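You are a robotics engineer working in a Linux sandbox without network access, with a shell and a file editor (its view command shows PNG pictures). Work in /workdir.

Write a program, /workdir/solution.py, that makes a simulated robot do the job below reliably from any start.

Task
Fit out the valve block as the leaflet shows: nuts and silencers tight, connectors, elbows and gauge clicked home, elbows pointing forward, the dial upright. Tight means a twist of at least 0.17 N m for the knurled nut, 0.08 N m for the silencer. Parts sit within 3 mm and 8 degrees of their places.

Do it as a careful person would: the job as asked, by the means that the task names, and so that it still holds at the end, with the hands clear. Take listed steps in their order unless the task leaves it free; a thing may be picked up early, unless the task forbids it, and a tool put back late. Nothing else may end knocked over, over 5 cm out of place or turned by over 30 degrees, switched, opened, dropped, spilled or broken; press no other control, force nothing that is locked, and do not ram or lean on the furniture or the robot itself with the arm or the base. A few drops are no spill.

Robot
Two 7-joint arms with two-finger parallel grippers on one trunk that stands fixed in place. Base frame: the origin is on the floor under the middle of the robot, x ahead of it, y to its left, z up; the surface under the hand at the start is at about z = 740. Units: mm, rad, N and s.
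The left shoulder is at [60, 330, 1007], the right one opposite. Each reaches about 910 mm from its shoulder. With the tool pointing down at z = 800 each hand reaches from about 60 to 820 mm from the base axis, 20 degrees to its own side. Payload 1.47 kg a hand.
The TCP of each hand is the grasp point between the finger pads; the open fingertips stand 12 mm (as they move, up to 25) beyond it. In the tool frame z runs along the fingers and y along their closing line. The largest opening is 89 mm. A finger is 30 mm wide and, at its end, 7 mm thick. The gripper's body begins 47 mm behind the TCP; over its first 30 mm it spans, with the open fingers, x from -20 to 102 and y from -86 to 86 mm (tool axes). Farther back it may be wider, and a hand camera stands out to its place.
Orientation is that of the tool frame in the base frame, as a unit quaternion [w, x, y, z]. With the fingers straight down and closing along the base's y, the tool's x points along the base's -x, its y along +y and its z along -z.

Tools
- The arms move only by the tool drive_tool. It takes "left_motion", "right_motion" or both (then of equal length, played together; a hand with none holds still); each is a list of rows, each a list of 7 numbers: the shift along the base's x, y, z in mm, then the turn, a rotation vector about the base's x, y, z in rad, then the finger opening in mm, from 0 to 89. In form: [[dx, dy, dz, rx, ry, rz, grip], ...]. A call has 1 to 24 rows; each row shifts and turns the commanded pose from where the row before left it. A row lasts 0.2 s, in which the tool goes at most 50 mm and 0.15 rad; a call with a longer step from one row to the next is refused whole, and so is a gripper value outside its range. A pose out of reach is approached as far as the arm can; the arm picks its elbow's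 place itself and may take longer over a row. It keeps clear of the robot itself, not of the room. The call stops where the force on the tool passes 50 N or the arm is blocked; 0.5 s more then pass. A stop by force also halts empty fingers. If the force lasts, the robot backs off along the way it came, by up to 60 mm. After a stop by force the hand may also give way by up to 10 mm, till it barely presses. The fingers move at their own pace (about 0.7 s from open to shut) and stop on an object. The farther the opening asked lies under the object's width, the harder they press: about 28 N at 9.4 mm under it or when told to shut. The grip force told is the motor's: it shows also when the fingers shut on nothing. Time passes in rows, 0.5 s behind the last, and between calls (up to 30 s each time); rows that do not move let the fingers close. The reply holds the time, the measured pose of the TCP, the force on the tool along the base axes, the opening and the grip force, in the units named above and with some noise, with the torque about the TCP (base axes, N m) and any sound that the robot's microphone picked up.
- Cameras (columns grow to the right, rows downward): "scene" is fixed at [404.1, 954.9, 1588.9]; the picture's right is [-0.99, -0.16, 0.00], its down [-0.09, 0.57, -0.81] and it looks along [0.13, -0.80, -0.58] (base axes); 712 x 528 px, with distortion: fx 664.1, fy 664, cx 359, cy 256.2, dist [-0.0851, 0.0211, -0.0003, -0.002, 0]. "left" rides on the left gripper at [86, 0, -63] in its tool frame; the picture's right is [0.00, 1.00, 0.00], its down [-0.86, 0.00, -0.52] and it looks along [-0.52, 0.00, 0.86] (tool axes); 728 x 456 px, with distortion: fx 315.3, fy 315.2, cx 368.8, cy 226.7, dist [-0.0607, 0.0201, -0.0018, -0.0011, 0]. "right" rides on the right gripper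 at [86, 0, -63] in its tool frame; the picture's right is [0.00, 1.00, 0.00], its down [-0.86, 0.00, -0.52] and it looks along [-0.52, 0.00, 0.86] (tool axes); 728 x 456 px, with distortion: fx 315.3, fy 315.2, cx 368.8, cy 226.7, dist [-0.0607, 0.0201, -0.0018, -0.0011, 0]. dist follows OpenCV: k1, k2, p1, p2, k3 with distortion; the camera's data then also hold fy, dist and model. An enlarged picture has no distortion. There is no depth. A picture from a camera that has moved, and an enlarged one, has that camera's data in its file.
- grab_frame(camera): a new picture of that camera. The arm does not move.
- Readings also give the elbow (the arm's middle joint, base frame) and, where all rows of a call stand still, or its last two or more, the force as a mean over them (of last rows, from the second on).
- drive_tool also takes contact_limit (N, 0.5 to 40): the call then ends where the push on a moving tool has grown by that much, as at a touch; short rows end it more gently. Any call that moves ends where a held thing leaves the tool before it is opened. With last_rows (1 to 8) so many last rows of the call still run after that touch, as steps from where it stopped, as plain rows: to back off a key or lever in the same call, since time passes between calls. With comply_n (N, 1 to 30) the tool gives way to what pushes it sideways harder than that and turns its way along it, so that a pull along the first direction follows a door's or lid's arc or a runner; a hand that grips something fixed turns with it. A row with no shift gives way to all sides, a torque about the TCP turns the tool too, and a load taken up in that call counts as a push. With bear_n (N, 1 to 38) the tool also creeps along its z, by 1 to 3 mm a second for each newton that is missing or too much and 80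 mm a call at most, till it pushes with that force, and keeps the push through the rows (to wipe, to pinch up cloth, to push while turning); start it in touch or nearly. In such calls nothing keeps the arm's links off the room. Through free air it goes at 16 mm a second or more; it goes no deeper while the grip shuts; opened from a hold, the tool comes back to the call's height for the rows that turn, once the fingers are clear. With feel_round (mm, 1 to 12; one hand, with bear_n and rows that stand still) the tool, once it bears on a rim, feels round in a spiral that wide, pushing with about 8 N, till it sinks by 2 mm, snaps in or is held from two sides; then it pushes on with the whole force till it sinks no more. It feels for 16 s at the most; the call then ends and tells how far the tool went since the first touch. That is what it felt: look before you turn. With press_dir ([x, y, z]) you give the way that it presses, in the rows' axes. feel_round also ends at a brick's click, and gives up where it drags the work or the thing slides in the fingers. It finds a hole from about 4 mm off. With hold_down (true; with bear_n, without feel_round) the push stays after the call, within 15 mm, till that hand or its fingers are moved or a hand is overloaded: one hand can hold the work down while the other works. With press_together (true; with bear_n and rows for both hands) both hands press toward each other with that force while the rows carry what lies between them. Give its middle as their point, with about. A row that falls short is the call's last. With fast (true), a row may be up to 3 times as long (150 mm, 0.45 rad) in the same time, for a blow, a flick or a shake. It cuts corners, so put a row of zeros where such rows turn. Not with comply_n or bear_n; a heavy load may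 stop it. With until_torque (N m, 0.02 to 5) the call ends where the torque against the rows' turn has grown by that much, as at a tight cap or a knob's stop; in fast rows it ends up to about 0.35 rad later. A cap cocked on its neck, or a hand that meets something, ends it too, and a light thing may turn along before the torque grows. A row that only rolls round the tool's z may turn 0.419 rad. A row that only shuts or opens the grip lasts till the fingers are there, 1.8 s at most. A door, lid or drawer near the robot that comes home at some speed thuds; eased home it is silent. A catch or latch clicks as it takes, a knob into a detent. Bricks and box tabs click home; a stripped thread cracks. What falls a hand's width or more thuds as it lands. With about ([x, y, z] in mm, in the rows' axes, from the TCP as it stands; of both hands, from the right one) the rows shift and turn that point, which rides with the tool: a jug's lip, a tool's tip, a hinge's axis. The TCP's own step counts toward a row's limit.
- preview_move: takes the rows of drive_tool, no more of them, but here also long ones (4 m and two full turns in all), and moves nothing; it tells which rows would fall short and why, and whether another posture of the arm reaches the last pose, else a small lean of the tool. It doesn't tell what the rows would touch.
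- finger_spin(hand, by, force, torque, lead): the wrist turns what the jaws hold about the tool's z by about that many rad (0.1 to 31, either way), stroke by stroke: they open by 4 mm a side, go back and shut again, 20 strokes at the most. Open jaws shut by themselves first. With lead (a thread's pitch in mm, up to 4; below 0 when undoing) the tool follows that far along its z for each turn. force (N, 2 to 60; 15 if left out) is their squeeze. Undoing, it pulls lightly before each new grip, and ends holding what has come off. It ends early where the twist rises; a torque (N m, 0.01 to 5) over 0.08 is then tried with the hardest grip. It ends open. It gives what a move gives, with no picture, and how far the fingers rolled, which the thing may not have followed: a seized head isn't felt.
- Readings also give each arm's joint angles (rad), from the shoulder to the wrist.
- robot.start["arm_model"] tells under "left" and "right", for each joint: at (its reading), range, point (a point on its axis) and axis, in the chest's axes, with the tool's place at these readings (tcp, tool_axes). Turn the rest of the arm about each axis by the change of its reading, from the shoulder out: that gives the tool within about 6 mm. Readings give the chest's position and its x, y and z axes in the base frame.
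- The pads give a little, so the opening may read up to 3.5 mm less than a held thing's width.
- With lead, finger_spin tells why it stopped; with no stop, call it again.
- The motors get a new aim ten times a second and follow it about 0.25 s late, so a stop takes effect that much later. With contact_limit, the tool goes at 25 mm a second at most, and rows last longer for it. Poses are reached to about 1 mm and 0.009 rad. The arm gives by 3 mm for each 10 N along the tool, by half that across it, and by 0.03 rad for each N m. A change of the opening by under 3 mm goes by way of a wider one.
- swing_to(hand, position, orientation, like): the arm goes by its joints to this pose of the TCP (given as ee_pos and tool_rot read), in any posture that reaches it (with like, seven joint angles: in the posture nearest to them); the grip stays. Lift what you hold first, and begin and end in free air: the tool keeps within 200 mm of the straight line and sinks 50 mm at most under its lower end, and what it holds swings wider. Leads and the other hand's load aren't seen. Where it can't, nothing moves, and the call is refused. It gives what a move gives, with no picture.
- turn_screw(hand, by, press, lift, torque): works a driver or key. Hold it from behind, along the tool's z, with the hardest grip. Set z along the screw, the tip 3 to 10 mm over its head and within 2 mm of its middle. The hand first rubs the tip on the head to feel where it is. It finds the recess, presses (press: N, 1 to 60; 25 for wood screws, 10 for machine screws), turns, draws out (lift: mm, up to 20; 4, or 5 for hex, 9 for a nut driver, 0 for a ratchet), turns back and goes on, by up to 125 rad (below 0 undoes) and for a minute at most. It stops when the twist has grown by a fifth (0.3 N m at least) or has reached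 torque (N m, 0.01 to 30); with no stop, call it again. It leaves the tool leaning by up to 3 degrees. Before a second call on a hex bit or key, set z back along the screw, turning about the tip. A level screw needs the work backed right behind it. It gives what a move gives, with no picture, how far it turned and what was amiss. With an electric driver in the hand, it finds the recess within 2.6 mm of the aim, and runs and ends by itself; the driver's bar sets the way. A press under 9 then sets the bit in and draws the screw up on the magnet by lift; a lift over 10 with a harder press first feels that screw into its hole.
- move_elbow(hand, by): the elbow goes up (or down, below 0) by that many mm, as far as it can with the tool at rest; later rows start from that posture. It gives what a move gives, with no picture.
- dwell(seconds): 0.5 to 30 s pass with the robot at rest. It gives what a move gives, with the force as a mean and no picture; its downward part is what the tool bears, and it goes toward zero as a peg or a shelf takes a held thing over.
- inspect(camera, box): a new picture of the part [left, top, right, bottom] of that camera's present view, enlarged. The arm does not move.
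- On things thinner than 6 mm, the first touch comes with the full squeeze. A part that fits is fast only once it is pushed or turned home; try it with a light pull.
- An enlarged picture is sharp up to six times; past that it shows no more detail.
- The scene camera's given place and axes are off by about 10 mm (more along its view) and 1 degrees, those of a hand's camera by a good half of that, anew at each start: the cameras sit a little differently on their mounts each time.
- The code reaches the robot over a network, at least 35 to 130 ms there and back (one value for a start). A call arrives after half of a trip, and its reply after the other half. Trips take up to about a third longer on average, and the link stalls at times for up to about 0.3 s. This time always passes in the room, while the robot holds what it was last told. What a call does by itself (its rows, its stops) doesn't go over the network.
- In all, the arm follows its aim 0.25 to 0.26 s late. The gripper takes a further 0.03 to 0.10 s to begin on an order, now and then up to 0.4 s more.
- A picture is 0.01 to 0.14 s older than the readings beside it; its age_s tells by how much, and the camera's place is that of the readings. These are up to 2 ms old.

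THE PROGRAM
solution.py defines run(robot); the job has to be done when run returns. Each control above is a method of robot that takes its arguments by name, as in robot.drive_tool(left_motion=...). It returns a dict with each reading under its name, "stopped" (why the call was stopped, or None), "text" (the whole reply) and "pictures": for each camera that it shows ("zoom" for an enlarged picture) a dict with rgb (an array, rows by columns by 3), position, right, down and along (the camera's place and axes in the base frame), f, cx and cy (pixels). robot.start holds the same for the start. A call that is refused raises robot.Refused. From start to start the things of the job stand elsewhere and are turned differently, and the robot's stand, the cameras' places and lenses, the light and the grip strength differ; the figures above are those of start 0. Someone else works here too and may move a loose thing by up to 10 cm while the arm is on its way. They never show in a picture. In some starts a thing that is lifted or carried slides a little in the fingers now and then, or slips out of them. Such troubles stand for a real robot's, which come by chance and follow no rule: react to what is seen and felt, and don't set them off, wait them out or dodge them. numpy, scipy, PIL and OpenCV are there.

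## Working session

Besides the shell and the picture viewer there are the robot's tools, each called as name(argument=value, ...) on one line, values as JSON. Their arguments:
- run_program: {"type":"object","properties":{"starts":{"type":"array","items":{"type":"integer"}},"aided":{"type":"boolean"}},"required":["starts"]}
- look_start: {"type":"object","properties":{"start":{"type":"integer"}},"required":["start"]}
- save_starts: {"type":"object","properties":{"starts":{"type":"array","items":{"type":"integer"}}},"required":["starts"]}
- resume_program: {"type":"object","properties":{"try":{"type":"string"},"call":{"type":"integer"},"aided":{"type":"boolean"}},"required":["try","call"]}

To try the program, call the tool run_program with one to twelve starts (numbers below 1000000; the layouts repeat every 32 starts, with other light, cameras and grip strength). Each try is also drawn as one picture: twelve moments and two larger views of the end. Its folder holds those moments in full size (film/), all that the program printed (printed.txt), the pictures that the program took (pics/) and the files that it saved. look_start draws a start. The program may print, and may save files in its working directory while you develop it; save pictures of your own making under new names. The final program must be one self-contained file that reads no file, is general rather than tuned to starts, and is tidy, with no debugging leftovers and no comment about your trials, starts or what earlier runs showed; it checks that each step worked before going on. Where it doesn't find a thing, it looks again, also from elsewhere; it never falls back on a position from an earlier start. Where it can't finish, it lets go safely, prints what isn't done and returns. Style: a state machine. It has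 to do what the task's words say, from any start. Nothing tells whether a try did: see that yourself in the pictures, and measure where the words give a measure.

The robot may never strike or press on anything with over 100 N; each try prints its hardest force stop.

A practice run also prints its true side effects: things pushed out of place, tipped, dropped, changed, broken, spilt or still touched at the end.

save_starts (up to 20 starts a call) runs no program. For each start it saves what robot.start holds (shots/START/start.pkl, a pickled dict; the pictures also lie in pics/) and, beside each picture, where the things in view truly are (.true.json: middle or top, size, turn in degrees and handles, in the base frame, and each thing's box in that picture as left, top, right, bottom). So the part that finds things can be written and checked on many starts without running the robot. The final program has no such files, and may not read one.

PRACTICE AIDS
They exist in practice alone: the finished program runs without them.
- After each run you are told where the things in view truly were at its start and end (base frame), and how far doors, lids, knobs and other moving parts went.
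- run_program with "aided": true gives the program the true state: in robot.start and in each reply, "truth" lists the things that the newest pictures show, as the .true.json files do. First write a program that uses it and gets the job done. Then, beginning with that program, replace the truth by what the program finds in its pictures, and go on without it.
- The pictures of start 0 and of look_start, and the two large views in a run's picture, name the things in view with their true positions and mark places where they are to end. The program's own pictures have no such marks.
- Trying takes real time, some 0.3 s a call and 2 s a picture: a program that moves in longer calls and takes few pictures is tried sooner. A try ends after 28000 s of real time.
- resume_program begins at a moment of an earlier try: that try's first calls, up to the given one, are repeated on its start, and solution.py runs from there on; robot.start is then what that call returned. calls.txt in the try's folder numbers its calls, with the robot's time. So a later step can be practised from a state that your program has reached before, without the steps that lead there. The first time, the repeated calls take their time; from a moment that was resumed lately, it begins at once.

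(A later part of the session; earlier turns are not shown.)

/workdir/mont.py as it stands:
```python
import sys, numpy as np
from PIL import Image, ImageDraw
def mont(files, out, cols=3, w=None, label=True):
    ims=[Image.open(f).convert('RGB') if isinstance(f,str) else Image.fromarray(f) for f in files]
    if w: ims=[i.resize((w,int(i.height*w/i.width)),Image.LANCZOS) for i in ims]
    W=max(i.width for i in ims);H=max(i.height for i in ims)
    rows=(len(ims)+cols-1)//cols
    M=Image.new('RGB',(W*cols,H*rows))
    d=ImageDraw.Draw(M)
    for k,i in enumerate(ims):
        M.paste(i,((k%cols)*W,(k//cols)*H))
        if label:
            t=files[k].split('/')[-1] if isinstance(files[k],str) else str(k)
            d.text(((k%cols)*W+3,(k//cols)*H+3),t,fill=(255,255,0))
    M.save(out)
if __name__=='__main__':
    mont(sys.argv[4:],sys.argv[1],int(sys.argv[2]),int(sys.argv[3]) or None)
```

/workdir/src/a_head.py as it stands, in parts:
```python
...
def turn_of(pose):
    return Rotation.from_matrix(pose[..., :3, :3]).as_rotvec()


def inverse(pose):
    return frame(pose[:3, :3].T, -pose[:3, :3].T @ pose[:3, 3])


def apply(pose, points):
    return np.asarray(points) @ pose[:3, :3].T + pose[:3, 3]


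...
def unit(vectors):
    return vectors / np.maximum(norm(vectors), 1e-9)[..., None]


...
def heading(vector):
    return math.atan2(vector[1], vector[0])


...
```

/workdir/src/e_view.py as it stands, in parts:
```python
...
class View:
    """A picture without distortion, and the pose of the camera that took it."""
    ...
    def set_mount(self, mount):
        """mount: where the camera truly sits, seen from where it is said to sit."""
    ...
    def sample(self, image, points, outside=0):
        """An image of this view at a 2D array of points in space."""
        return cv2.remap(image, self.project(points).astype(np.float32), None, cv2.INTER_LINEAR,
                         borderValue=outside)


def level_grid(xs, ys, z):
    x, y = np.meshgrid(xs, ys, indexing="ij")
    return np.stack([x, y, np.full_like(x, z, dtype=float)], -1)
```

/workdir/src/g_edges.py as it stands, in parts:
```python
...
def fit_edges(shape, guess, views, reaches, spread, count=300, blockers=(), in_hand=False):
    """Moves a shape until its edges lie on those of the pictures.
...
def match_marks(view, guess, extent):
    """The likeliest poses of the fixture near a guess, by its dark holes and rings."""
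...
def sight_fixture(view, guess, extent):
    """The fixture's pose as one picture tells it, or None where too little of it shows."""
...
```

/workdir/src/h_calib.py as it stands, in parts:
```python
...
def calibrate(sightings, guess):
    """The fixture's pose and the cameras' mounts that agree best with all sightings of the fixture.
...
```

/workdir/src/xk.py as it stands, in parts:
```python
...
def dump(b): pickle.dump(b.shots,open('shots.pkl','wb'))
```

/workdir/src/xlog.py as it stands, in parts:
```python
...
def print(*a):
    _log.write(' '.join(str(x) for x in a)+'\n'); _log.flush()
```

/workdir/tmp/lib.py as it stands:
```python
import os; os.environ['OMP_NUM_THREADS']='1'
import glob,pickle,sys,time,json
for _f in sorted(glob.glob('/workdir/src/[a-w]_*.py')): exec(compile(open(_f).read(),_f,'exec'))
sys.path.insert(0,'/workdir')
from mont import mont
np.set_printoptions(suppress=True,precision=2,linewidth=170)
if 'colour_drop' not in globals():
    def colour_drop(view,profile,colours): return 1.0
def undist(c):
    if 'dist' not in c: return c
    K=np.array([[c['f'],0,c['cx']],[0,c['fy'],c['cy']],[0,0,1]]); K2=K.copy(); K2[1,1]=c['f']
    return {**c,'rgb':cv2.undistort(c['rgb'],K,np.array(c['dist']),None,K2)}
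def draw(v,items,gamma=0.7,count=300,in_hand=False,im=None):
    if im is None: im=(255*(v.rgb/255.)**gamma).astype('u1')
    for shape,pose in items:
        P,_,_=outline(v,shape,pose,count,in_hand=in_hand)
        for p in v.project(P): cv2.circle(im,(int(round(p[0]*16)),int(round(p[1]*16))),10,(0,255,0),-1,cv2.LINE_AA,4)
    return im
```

run_program(starts=[0,1,2,3,4,5,6,7,8,9,10,11])

```text
start 0: the program ran to its end; ended at 52 s after 42 calls; force stops 0; side effects: none; picture: runs/013_start0/film.png
truly, at the start (base frame, mm): solenoid coil middle [550.0, 242.0, 757.0], turned 46.0 degrees; solenoid coil middle [751.0, -59.0, 757.0], turned -166.0 degrees; solenoid coil middle [550.0, 76.0, 761.0], turned 97.0 degrees; solenoid coil middle [586.0, 0.0, 757.0], turned 10.0 degrees; knurled nut middle [594.0, -444.0, 750.0], turned -141.0 degrees; coil connector middle [596.0, -253.0, 754.0], turned 47.0 degrees; blue elbow middle [447.0, 88.0, 747.0], turned -148.0 degrees; knurled nut middle [451.0, -415.0, 746.0], turned 151.0 degrees; coil connector middle [513.0, -442.0, 758.0], turned -109.0 degrees; red elbow middle [456.0, -313.0, 747.0], turned -25.0 degrees; knurled nut middle [754.0, -494.0, 746.0], turned -137.0 degrees; coil connector middle [829.0, -420.0, 754.0], turned 65.0 degrees; blue elbow middle [734.0, 88.0, 754.0], turned 0.0 degrees; knurled nut middle [615.0, -508.0, 746.0], turned -115.0 degrees; coil connector middle [484.0, -505.0, 754.0], turned -135.0 degrees; red elbow middle [451.0, -259.0, 747.0], turned -93.0 degrees
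truly, at the end (base frame, mm): solenoid coil middle [550.0, 242.0, 757.0], turned 46.0 degrees; solenoid coil middle [751.0, -59.0, 757.0], turned -166.0 degrees; solenoid coil middle [550.0, 76.0, 761.0], turned 97.0 degrees; solenoid coil middle [586.0, 0.0, 757.0], turned 10.0 degrees; knurled nut middle [594.0, -444.0, 750.0], turned -141.0 degrees; coil connector middle [596.0, -253.0, 754.0], turned 47.0 degrees; blue elbow middle [447.0, 88.0, 747.0], turned -148.0 degrees; knurled nut middle [451.0, -415.0, 746.0], turned 151.0 degrees; coil connector middle [513.0, -442.0, 758.0], turned -109.0 degrees; red elbow middle [456.0, -313.0, 747.0], turned -25.0 degrees; knurled nut middle [754.0, -494.0, 746.0], turned -137.0 degrees; coil connector middle [829.0, -420.0, 754.0], turned 65.0 degrees; blue elbow middle [734.0, 88.0, 754.0], turned 0.0 degrees; knurled nut middle [615.0, -508.0, 746.0], turned -115.0 degrees; coil connector middle [484.0, -505.0, 754.0], turned -135.0 degrees; red elbow middle [451.0, -259.0, 747.0], turned -93.0 degrees

start 1: the program ran to its end; ended at 4 s after 1 calls; force stops 0; side effects: none; picture: runs/013_start1/film.png
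truly, at the start (base frame, mm): solenoid coil middle [317.0, 65.0, 757.0], turned 149.0 degrees; solenoid coil middle [469.0, 280.0, 757.0], turned 180.0 degrees; solenoid coil middle [447.0, -39.0, 757.0], turned -13.0 degrees; solenoid coil middle [406.0, 155.0, 761.0], turned -98.0 degrees; knurled nut middle [456.0, -141.0, 746.0], turned -123.0 degrees; coil connector middle [530.0, -381.0, 758.0], turned 164.0 degrees; blue elbow middle [346.0, -380.0, 747.0], turned -141.0 degrees; knurled nut middle [570.0, -446.0, 750.0], turned 78.0 degrees; coil connector middle [660.0, -509.0, 754.0], turned -26.0 degrees; red elbow middle [298.0, -303.0, 747.0], turned 126.0 degrees; knurled nut middle [650.0, -77.0, 746.0], turned -177.0 degrees; coil connector middle [426.0, -272.0, 754.0], turned 4.0 degrees; blue elbow middle [619.0, -22.0, 747.0], turned -49.0 degrees; knurled nut middle [440.0, -213.0, 746.0], turned 171.0 degrees; coil connector middle [639.0, -347.0, 754.0], turned -16.0 degrees; red elbow middle [522.0, -297.0, 765.0], turned 161.0 degrees
truly, at the end (base frame, mm): solenoid coil middle [317.0, 65.0, 757.0], turned 149.0 degrees; solenoid coil middle [469.0, 280.0, 757.0], turned 180.0 degrees; solenoid coil middle [447.0, -39.0, 757.0], turned -13.0 degrees; solenoid coil middle [406.0, 155.0, 761.0], turned -98.0 degrees; knurled nut middle [456.0, -141.0, 746.0], turned -123.0 degrees; coil connector middle [530.0, -381.0, 758.0], turned 164.0 degrees; blue elbow middle [346.0, -380.0, 747.0], turned -141.0 degrees; knurled nut middle [570.0, -446.0, 750.0], turned 78.0 degrees; coil connector middle [660.0, -509.0, 754.0], turned -26.0 degrees; red elbow middle [298.0, -303.0, 747.0], turned 126.0 degrees; knurled nut middle [650.0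, -77.0, 746.0], turned -177.0 degrees; coil connector middle [426.0, -272.0, 754.0], turned 4.0 degrees; blue elbow middle [619.0, -22.0, 747.0], turned -49.0 degrees; knurled nut middle [440.0, -213.0, 746.0], turned 171.0 degrees; coil connector middle [639.0, -347.0, 754.0], turned -16.0 degrees; red elbow middle [522.0, -297.0, 765.0], turned 161.0 degrees

start 2: the program ran to its end; ended at 60 s after 43 calls; force stops 0; side effects: none; picture: runs/013_start2/film.png
truly, at the start (base frame, mm): solenoid coil middle [451.0, 294.0, 757.0], turned -52.0 degrees; solenoid coil middle [575.0, 15.0, 757.0], turned 61.0 degrees; solenoid coil middle [681.0, 168.0, 757.0], turned 9.0 degrees; solenoid coil middle [250.0, 138.0, 757.0], turned -65.0 degrees; knurled nut middle [595.0, -290.0, 746.0], turned -83.0 degrees; coil connector middle [571.0, -332.0, 754.0], turned 82.0 degrees; blue elbow middle [243.0, -100.0, 747.0], turned 54.0 degrees; knurled nut middle [397.0, -74.0, 746.0], turned -56.0 degrees; coil connector middle [485.0, -363.0, 758.0], turned -96.0 degrees; red elbow middle [560.0, -87.0, 747.0], turned -22.0 degrees; knurled nut middle [386.0, -142.0, 746.0], turned 108.0 degrees; coil connector middle [353.0, -339.0, 758.0], turned -23.0 degrees; blue elbow middle [386.0, 150.0, 751.0], turned -61.0 degrees; knurled nut middle [242.0, -190.0, 746.0], turned 125.0 degrees; coil connector middle [543.0, -151.0, 754.0], turned 85.0 degrees; red elbow middle [402.0, -456.0, 750.0], turned 76.0 degrees
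truly, at the end (base frame, mm): solenoid coil middle [451.0, 294.0, 757.0], turned -52.0 degrees; solenoid coil middle [575.0, 15.0, 757.0], turned 61.0 degrees; solenoid coil middle [681.0, 168.0, 757.0], turned 9.0 degrees; solenoid coil middle [250.0, 138.0, 757.0], turned -65.0 degrees; knurled nut middle [595.0, -290.0, 746.0], turned -83.0 degrees; coil connector middle [571.0, -332.0, 754.0], turned 82.0 degrees; blue elbow middle [243.0, -100.0, 747.0], turned 54.0 degrees; knurled nut middle [397.0, -74.0, 746.0], turned -56.0 degrees; coil connector middle [485.0, -363.0, 758.0], turned -96.0 degrees; red elbow middle [560.0, -87.0, 747.0], turned -22.0 degrees; knurled nut middle [386.0, -142.0, 746.0], turned 108.0 degrees; coil connector middle [353.0, -339.0, 758.0], turned -23.0 degrees; blue elbow middle [386.0, 150.0, 751.0], turned -61.0 degrees; knurled nut middle [242.0, -190.0, 746.0], turned 125.0 degrees; coil connector middle [543.0, -151.0, 754.0], turned 85.0 degrees; red elbow middle [402.0, -456.0, 750.0], turned 76.0 degrees

start 3: the program ran to its end; ended at 60 s after 42 calls; force stops 0; side effects: none; picture: runs/013_start3/film.png
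truly, at the start (base frame, mm): solenoid coil middle [596.0, -15.0, 757.0], turned 157.0 degrees; solenoid coil middle [720.0, 177.0, 761.0], turned -99.0 degrees; solenoid coil middle [735.0, -16.0, 757.0], turned -1.0 degrees; solenoid coil middle [631.0, 247.0, 761.0], turned -117.0 degrees; knurled nut middle [473.0, -292.0, 746.0], turned -172.0 degrees; coil connector middle [738.0, -197.0, 754.0], turned -171.0 degrees; blue elbow middle [555.0, -331.0, 751.0], turned -109.0 degrees; knurled nut middle [658.0, -387.0, 750.0], turned 130.0 degrees; coil connector middle [434.0, -427.0, 754.0], turned 124.0 degrees; red elbow middle [587.0, -137.0, 747.0], turned 112.0 degrees; knurled nut middle [802.0, -387.0, 746.0], turned 91.0 degrees; coil connector middle [582.0, -365.0, 758.0], turned 3.0 degrees; blue elbow middle [525.0, -377.0, 752.0], turned -168.0 degrees; knurled nut middle [435.0, -139.0, 746.0], turned 16.0 degrees; coil connector middle [797.0, -189.0, 754.0], turned -99.0 degrees; red elbow middle [524.0, -175.0, 764.0], turned 139.0 degrees
truly, at the end (base frame, mm): solenoid coil middle [596.0, -15.0, 757.0], turned 157.0 degrees; solenoid coil middle [720.0, 177.0, 761.0], turned -99.0 degrees; solenoid coil middle [735.0, -16.0, 757.0], turned -1.0 degrees; solenoid coil middle [631.0, 247.0, 761.0], turned -117.0 degrees; knurled nut middle [473.0, -292.0, 746.0], turned -172.0 degrees; coil connector middle [738.0, -197.0, 754.0], turned -171.0 degrees; blue elbow middle [555.0, -331.0, 751.0], turned -109.0 degrees; knurled nut middle [658.0, -387.0, 750.0], turned 130.0 degrees; coil connector middle [434.0, -427.0, 754.0], turned 124.0 degrees; red elbow middle [587.0, -137.0, 747.0], turned 112.0 degrees; knurled nut middle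 [802.0, -387.0, 746.0], turned 91.0 degrees; coil connector middle [582.0, -365.0, 758.0], turned 3.0 degrees; blue elbow middle [525.0, -377.0, 752.0], turned -168.0 degrees; knurled nut middle [435.0, -139.0, 746.0], turned 16.0 degrees; coil connector middle [797.0, -189.0, 754.0], turned -99.0 degrees; red elbow middle [524.0, -175.0, 764.0], turned 139.0 degrees

start 4: the program ran to its end; ended at 62 s after 42 calls; force stops 0; side effects: none; picture: runs/013_start4/film.png
truly, at the start (base frame, mm): solenoid coil middle [450.0, 10.0, 757.0], turned -10.0 degrees; solenoid coil middle [600.0, -54.0, 757.0], turned 161.0 degrees; solenoid coil middle [675.0, 191.0, 757.0], turned -74.0 degrees; solenoid coil middle [600.0, 230.0, 757.0], turned 180.0 degrees; knurled nut middle [469.0, -424.0, 746.0], turned 167.0 degrees; coil connector middle [721.0, -352.0, 754.0], turned -165.0 degrees; blue elbow middle [555.0, 108.0, 751.0], turned -110.0 degrees; knurled nut middle [600.0, -294.0, 746.0], turned -99.0 degrees; coil connector middle [528.0, -459.0, 758.0], turned 112.0 degrees; red elbow middle [767.0, -98.0, 747.0], turned 42.0 degrees; knurled nut middle [577.0, -156.0, 746.0], turned 143.0 degrees; coil connector middle [696.0, -543.0, 754.0], turned -7.0 degrees; blue elbow middle [784.0, -206.0, 747.0], turned -58.0 degrees; knurled nut middle [424.0, -362.0, 746.0], turned 177.0 degrees; coil connector middle [461.0, -540.0, 754.0], turned -121.0 degrees; red elbow middle [575.0, -232.0, 747.0], turned 82.0 degrees
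truly, at the end (base frame, mm): solenoid coil middle [450.0, 10.0, 757.0], turned -10.0 degrees; solenoid coil middle [600.0, -54.0, 757.0], turned 161.0 degrees; solenoid coil middle [675.0, 191.0, 757.0], turned -74.0 degrees; solenoid coil middle [600.0, 230.0, 757.0], turned 180.0 degrees; knurled nut middle [469.0, -424.0, 746.0], turned 167.0 degrees; coil connector middle [721.0, -352.0, 754.0], turned -165.0 degrees; blue elbow middle [555.0, 108.0, 751.0], turned -110.0 degrees; knurled nut middle [600.0, -294.0, 746.0], turned -99.0 degrees; coil connector middle [528.0, -459.0, 758.0], turned 112.0 degrees; red elbow middle [767.0, -98.0, 747.0], turned 42.0 degrees; knurled nut middle [577.0, -156.0, 746.0], turned 143.0 degrees; coil connector middle [696.0, -543.0, 754.0], turned -7.0 degrees; blue elbow middle [784.0, -206.0, 747.0], turned -58.0 degrees; knurled nut middle [424.0, -362.0, 746.0], turned 177.0 degrees; coil connector middle [461.0, -540.0, 754.0], turned -121.0 degrees; red elbow middle [575.0, -232.0, 747.0], turned 82.0 degrees

start 5: the program ran to its end; ended at 54 s after 42 calls; force stops 0; side effects: none; picture: runs/013_start5/film.png
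truly, at the start (base frame, mm): solenoid coil middle [577.0, 200.0, 761.0], turned -123.0 degrees; solenoid coil middle [471.0, 307.0, 757.0], turned -94.0 degrees; solenoid coil middle [383.0, -50.0, 757.0], turned 169.0 degrees; solenoid coil middle [378.0, 148.0, 757.0], turned -15.0 degrees; knurled nut middle [777.0, -438.0, 746.0], turned 119.0 degrees; coil connector middle [537.0, -186.0, 754.0], turned -19.0 degrees; blue elbow middle [589.0, -264.0, 747.0], turned -132.0 degrees; knurled nut middle [523.0, 7.0, 746.0], turned 167.0 degrees; coil connector middle [401.0, -336.0, 754.0], turned 39.0 degrees; red elbow middle [490.0, 217.0, 751.0], turned -108.0 degrees; knurled nut middle [677.0, -313.0, 750.0], turned -156.0 degrees; coil connector middle [438.0, -448.0, 754.0], turned -175.0 degrees; blue elbow middle [581.0, -318.0, 751.0], turned 123.0 degrees; knurled nut middle [574.0, -460.0, 746.0], turned -157.0 degrees; coil connector middle [398.0, -200.0, 754.0], turned 27.0 degrees; red elbow middle [714.0, 96.0, 747.0], turned -26.0 degrees
truly, at the end (base frame, mm): solenoid coil middle [577.0, 200.0, 761.0], turned -123.0 degrees; solenoid coil middle [471.0, 307.0, 757.0], turned -94.0 degrees; solenoid coil middle [383.0, -50.0, 757.0], turned 169.0 degrees; solenoid coil middle [378.0, 148.0, 757.0], turned -15.0 degrees; knurled nut middle [777.0, -438.0, 746.0], turned 119.0 degrees; coil connector middle [537.0, -186.0, 754.0], turned -19.0 degrees; blue elbow middle [589.0, -264.0, 747.0], turned -132.0 degrees; knurled nut middle [523.0, 7.0, 746.0], turned 167.0 degrees; coil connector middle [401.0, -336.0, 754.0], turned 39.0 degrees; red elbow middle [490.0, 217.0, 751.0], turned -108.0 degrees; knurled nut middle [677.0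, -313.0, 750.0], turned -156.0 degrees; coil connector middle [438.0, -448.0, 754.0], turned -175.0 degrees; blue elbow middle [581.0, -318.0, 751.0], turned 123.0 degrees; knurled nut middle [574.0, -460.0, 746.0], turned -157.0 degrees; coil connector middle [398.0, -200.0, 754.0], turned 27.0 degrees; red elbow middle [714.0, 96.0, 747.0], turned -26.0 degrees

start 6: the program ran to its end; ended at 52 s after 42 calls; force stops 0; side effects: none; picture: runs/013_start6/film.png
truly, at the start (base frame, mm): solenoid coil middle [522.0, 258.0, 757.0], turned 28.0 degrees; solenoid coil middle [471.0, 168.0, 761.0], turned 86.0 degrees; solenoid coil middle [375.0, 225.0, 757.0], turned 154.0 degrees; solenoid coil middle [429.0, -122.0, 757.0], turned 35.0 degrees; knurled nut middle [598.0, -136.0, 746.0], turned -18.0 degrees; coil connector middle [600.0, -269.0, 754.0], turned 105.0 degrees; blue elbow middle [620.0, -35.0, 747.0], turned -12.0 degrees; knurled nut middle [303.0, -413.0, 746.0], turned 21.0 degrees; coil connector middle [321.0, -309.0, 754.0], turned 92.0 degrees; red elbow middle [302.0, -151.0, 747.0], turned -101.0 degrees; knurled nut middle [551.0, -503.0, 746.0], turned 80.0 degrees; coil connector middle [287.0, -350.0, 754.0], turned 102.0 degrees; blue elbow middle [550.0, 149.0, 751.0], turned 66.0 degrees; knurled nut middle [638.0, -403.0, 746.0], turned 88.0 degrees; coil connector middle [439.0, -298.0, 754.0], turned 16.0 degrees; red elbow middle [295.0, -249.0, 747.0], turned -28.0 degrees
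truly, at the end (base frame, mm): solenoid coil middle [522.0, 258.0, 757.0], turned 28.0 degrees; solenoid coil middle [471.0, 168.0, 761.0], turned 86.0 degrees; solenoid coil middle [375.0, 225.0, 757.0], turned 154.0 degrees; solenoid coil middle [429.0, -122.0, 757.0], turned 35.0 degrees; knurled nut middle [598.0, -136.0, 746.0], turned -18.0 degrees; coil connector middle [600.0, -269.0, 754.0], turned 105.0 degrees; blue elbow middle [620.0, -35.0, 747.0], turned -12.0 degrees; knurled nut middle [303.0, -413.0, 746.0], turned 21.0 degrees; coil connector middle [321.0, -309.0, 754.0], turned 92.0 degrees; red elbow middle [302.0, -151.0, 747.0], turned -101.0 degrees; knurled nut middle [551.0, -503.0, 746.0], turned 80.0 degrees; coil connector middle [287.0, -350.0, 754.0], turned 102.0 degrees; blue elbow middle [550.0, 149.0, 751.0], turned 66.0 degrees; knurled nut middle [638.0, -403.0, 746.0], turned 88.0 degrees; coil connector middle [439.0, -298.0, 754.0], turned 16.0 degrees; red elbow middle [295.0, -249.0, 747.0], turned -28.0 degrees

start 7: the program ran to its end; ended at 59 s after 42 calls; force stops 0; side effects: none; picture: runs/013_start7/film.png
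truly, at the start (base frame, mm): solenoid coil middle [546.0, -150.0, 757.0], turned 152.0 degrees; solenoid coil middle [388.0, -3.0, 757.0], turned 45.0 degrees; solenoid coil middle [415.0, 68.0, 757.0], turned -109.0 degrees; solenoid coil middle [498.0, 186.0, 757.0], turned -100.0 degrees; knurled nut middle [763.0, -234.0, 746.0], turned -1.0 degrees; coil connector middle [396.0, -514.0, 754.0], turned 162.0 degrees; blue elbow middle [660.0, -21.0, 757.0], turned 51.0 degrees; knurled nut middle [720.0, -403.0, 746.0], turned 29.0 degrees; coil connector middle [719.0, -561.0, 754.0], turned 179.0 degrees; red elbow middle [731.0, -24.0, 747.0], turned -95.0 degrees; knurled nut middle [477.0, -563.0, 746.0], turned 43.0 degrees; coil connector middle [551.0, -281.0, 754.0], turned 94.0 degrees; blue elbow middle [534.0, -58.0, 747.0], turned 147.0 degrees; knurled nut middle [733.0, -186.0, 746.0], turned -10.0 degrees; coil connector middle [611.0, -555.0, 754.0], turned -71.0 degrees; red elbow middle [548.0, -530.0, 751.0], turned 110.0 degrees
truly, at the end (base frame, mm): solenoid coil middle [546.0, -150.0, 757.0], turned 152.0 degrees; solenoid coil middle [388.0, -3.0, 757.0], turned 45.0 degrees; solenoid coil middle [415.0, 68.0, 757.0], turned -109.0 degrees; solenoid coil middle [498.0, 186.0, 757.0], turned -100.0 degrees; knurled nut middle [763.0, -234.0, 746.0], turned -1.0 degrees; coil connector middle [396.0, -514.0, 754.0], turned 162.0 degrees; blue elbow middle [660.0, -21.0, 757.0], turned 51.0 degrees; knurled nut middle [720.0, -403.0, 746.0], turned 29.0 degrees; coil connector middle [719.0, -561.0, 754.0], turned 179.0 degrees; red elbow middle [731.0, -24.0, 747.0], turned -95.0 degrees; knurled nut middle [477.0, -563.0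, 746.0], turned 43.0 degrees; coil connector middle [551.0, -281.0, 754.0], turned 94.0 degrees; blue elbow middle [534.0, -58.0, 747.0], turned 147.0 degrees; knurled nut middle [733.0, -186.0, 746.0], turned -10.0 degrees; coil connector middle [611.0, -555.0, 754.0], turned -71.0 degrees; red elbow middle [548.0, -530.0, 751.0], turned 110.0 degrees

start 8: the program ran to its end; ended at 55 s after 42 calls; force stops 0; side effects: none; picture: runs/013_start8/film.png
truly, at the start (base frame, mm): solenoid coil middle [540.0, -245.0, 757.0], turned 172.0 degrees; solenoid coil middle [492.0, 47.0, 761.0], turned 178.0 degrees; solenoid coil middle [544.0, 194.0, 757.0], turned 87.0 degrees; solenoid coil middle [705.0, -70.0, 757.0], turned 121.0 degrees; knurled nut middle [700.0, -285.0, 746.0], turned -58.0 degrees; coil connector middle [394.0, -480.0, 754.0], turned 63.0 degrees; blue elbow middle [396.0, -3.0, 747.0], turned 75.0 degrees; knurled nut middle [386.0, -368.0, 746.0], turned -124.0 degrees; coil connector middle [701.0, -334.0, 754.0], turned 114.0 degrees; red elbow middle [397.0, -85.0, 747.0], turned -166.0 degrees; knurled nut middle [622.0, -498.0, 750.0], turned -114.0 degrees; coil connector middle [537.0, -344.0, 754.0], turned 48.0 degrees; blue elbow middle [403.0, -294.0, 747.0], turned 178.0 degrees; knurled nut middle [548.0, -105.0, 746.0], turned 121.0 degrees; coil connector middle [490.0, -554.0, 754.0], turned -131.0 degrees; red elbow middle [578.0, 8.0, 752.0], turned -150.0 degrees
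truly, at the end (base frame, mm): solenoid coil middle [540.0, -245.0, 757.0], turned 172.0 degrees; solenoid coil middle [492.0, 47.0, 761.0], turned 178.0 degrees; solenoid coil middle [544.0, 194.0, 757.0], turned 87.0 degrees; solenoid coil middle [705.0, -70.0, 757.0], turned 121.0 degrees; knurled nut middle [700.0, -285.0, 746.0], turned -58.0 degrees; coil connector middle [394.0, -480.0, 754.0], turned 63.0 degrees; blue elbow middle [396.0, -3.0, 747.0], turned 75.0 degrees; knurled nut middle [386.0, -368.0, 746.0], turned -124.0 degrees; coil connector middle [701.0, -334.0, 754.0], turned 114.0 degrees; red elbow middle [397.0, -85.0, 747.0], turned -166.0 degrees; knurled nut middle [622.0, -498.0, 750.0], turned -114.0 degrees; coil connector middle [537.0, -344.0, 754.0], turned 48.0 degrees; blue elbow middle [403.0, -294.0, 747.0], turned 178.0 degrees; knurled nut middle [548.0, -105.0, 746.0], turned 121.0 degrees; coil connector middle [490.0, -554.0, 754.0], turned -131.0 degrees; red elbow middle [578.0, 8.0, 752.0], turned -150.0 degrees

start 9: the program ran to its end; ended at 61 s after 42 calls; force stops 0; side effects: none; picture: runs/013_start9/film.png
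truly, at the start (base frame, mm): solenoid coil middle [338.0, -98.0, 757.0], turned -2.0 degrees; solenoid coil middle [341.0, 48.0, 757.0], turned -171.0 degrees; solenoid coil middle [568.0, 104.0, 761.0], turned -127.0 degrees; solenoid coil middle [712.0, 209.0, 757.0], turned 69.0 degrees; knurled nut middle [485.0, -293.0, 746.0], turned 35.0 degrees; coil connector middle [591.0, -434.0, 758.0], turned 127.0 degrees; blue elbow middle [501.0, 150.0, 753.0], turned 92.0 degrees; knurled nut middle [340.0, -397.0, 746.0], turned 169.0 degrees; coil connector middle [720.0, -448.0, 754.0], turned 138.0 degrees; red elbow middle [384.0, -355.0, 757.0], turned -2.0 degrees; knurled nut middle [639.0, -125.0, 746.0], turned -141.0 degrees; coil connector middle [465.0, -501.0, 754.0], turned 123.0 degrees; blue elbow middle [381.0, 138.0, 747.0], turned -75.0 degrees; knurled nut middle [420.0, -425.0, 750.0], turned -54.0 degrees; coil connector middle [528.0, -376.0, 758.0], turned -31.0 degrees; red elbow middle [483.0, -152.0, 747.0], turned -96.0 degrees
truly, at the end (base frame, mm): solenoid coil middle [338.0, -98.0, 757.0], turned -2.0 degrees; solenoid coil middle [341.0, 48.0, 757.0], turned -171.0 degrees; solenoid coil middle [568.0, 104.0, 761.0], turned -127.0 degrees; solenoid coil middle [712.0, 209.0, 757.0], turned 69.0 degrees; knurled nut middle [485.0, -293.0, 746.0], turned 35.0 degrees; coil connector middle [591.0, -434.0, 758.0], turned 127.0 degrees; blue elbow middle [501.0, 150.0, 753.0], turned 92.0 degrees; knurled nut middle [340.0, -397.0, 746.0], turned 169.0 degrees; coil connector middle [720.0, -448.0, 754.0], turned 138.0 degrees; red elbow middle [384.0, -355.0, 757.0], turned -2.0 degrees; knurled nut middle [639.0, -125.0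, 746.0], turned -141.0 degrees; coil connector middle [465.0, -501.0, 754.0], turned 123.0 degrees; blue elbow middle [381.0, 138.0, 747.0], turned -75.0 degrees; knurled nut middle [420.0, -425.0, 750.0], turned -54.0 degrees; coil connector middle [528.0, -376.0, 758.0], turned -31.0 degrees; red elbow middle [483.0, -152.0, 747.0], turned -96.0 degrees

start 10: the program ran to its end; ended at 55 s after 44 calls; force stops 0; side effects: none; picture: runs/013_start10/film.png
truly, at the start (base frame, mm): solenoid coil middle [424.0, 132.0, 757.0], turned -93.0 degrees; solenoid coil middle [731.0, 19.0, 757.0], turned 15.0 degrees; solenoid coil middle [778.0, 190.0, 757.0], turned -86.0 degrees; solenoid coil middle [563.0, 194.0, 761.0], turned 161.0 degrees; knurled nut middle [378.0, -191.0, 746.0], turned 59.0 degrees; coil connector middle [557.0, -442.0, 754.0], turned 53.0 degrees; blue elbow middle [644.0, 81.0, 748.0], turned -169.0 degrees; knurled nut middle [734.0, -143.0, 746.0], turned -73.0 degrees; coil connector middle [743.0, -292.0, 754.0], turned 104.0 degrees; red elbow middle [449.0, -399.0, 757.0], turned 163.0 degrees; knurled nut middle [404.0, -51.0, 746.0], turned 34.0 degrees; coil connector middle [696.0, -221.0, 754.0], turned 173.0 degrees; blue elbow middle [380.0, 59.0, 747.0], turned -179.0 degrees; knurled nut middle [642.0, -440.0, 746.0], turned 82.0 degrees; coil connector middle [736.0, -54.0, 754.0], turned 20.0 degrees; red elbow middle [529.0, -88.0, 747.0], turned -141.0 degrees
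truly, at the end (base frame, mm): solenoid coil middle [424.0, 132.0, 757.0], turned -93.0 degrees; solenoid coil middle [731.0, 19.0, 757.0], turned 15.0 degrees; solenoid coil middle [778.0, 190.0, 757.0], turned -86.0 degrees; solenoid coil middle [563.0, 194.0, 761.0], turned 161.0 degrees; knurled nut middle [378.0, -191.0, 746.0], turned 59.0 degrees; coil connector middle [557.0, -442.0, 754.0], turned 53.0 degrees; blue elbow middle [644.0, 81.0, 748.0], turned -169.0 degrees; knurled nut middle [734.0, -143.0, 746.0], turned -73.0 degrees; coil connector middle [743.0, -292.0, 754.0], turned 104.0 degrees; red elbow middle [449.0, -399.0, 757.0], turned 163.0 degrees; knurled nut middle [404.0, -51.0, 746.0], turned 34.0 degrees; coil connector middle [696.0, -221.0, 754.0], turned 173.0 degrees; blue elbow middle [380.0, 59.0, 747.0], turned -179.0 degrees; knurled nut middle [642.0, -440.0, 746.0], turned 82.0 degrees; coil connector middle [736.0, -54.0, 754.0], turned 20.0 degrees; red elbow middle [529.0, -88.0, 747.0], turned -141.0 degrees

start 11: the program ran to its end; ended at 59 s after 42 calls; force stops 0; side effects: none; picture: runs/013_start11/film.png
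truly, at the start (base frame, mm): solenoid coil middle [703.0, 173.0, 757.0], turned 101.0 degrees; solenoid coil middle [484.0, 39.0, 757.0], turned -93.0 degrees; solenoid coil middle [588.0, 272.0, 757.0], turned -85.0 degrees; solenoid coil middle [688.0, 67.0, 757.0], turned -31.0 degrees; knurled nut middle [354.0, -197.0, 746.0], turned -118.0 degrees; coil connector middle [720.0, -347.0, 754.0], turned -145.0 degrees; blue elbow middle [655.0, -2.0, 747.0], turned -165.0 degrees; knurled nut middle [719.0, -256.0, 746.0], turned 33.0 degrees; coil connector middle [339.0, -262.0, 754.0], turned -176.0 degrees; red elbow middle [364.0, 70.0, 747.0], turned -29.0 degrees; knurled nut middle [485.0, -343.0, 750.0], turned -64.0 degrees; coil connector middle [699.0, -142.0, 754.0], turned -73.0 degrees; blue elbow middle [403.0, -294.0, 757.0], turned -7.0 degrees; knurled nut middle [448.0, -468.0, 746.0], turned -180.0 degrees; coil connector middle [660.0, -70.0, 754.0], turned -143.0 degrees; red elbow middle [502.0, -453.0, 747.0], turned 174.0 degrees
truly, at the end (base frame, mm): solenoid coil middle [703.0, 173.0, 757.0], turned 101.0 degrees; solenoid coil middle [484.0, 39.0, 757.0], turned -93.0 degrees; solenoid coil middle [588.0, 272.0, 757.0], turned -85.0 degrees; solenoid coil middle [688.0, 67.0, 757.0], turned -31.0 degrees; knurled nut middle [354.0, -197.0, 746.0], turned -118.0 degrees; coil connector middle [720.0, -347.0, 754.0], turned -145.0 degrees; blue elbow middle [655.0, -2.0, 747.0], turned -165.0 degrees; knurled nut middle [719.0, -256.0, 746.0], turned 33.0 degrees; coil connector middle [339.0, -262.0, 754.0], turned -176.0 degrees; red elbow middle [364.0, 70.0, 747.0], turned -29.0 degrees; knurled nut middle [485.0,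 -343.0, 750.0], turned -64.0 degrees; coil connector middle [699.0, -142.0, 754.0], turned -73.0 degrees; blue elbow middle [403.0, -294.0, 757.0], turned -7.0 degrees; knurled nut middle [448.0, -468.0, 746.0], turned -180.0 degrees; coil connector middle [660.0, -70.0, 754.0], turned -143.0 degrees; red elbow middle [502.0, -453.0, 747.0], turned 174.0 degrees
```

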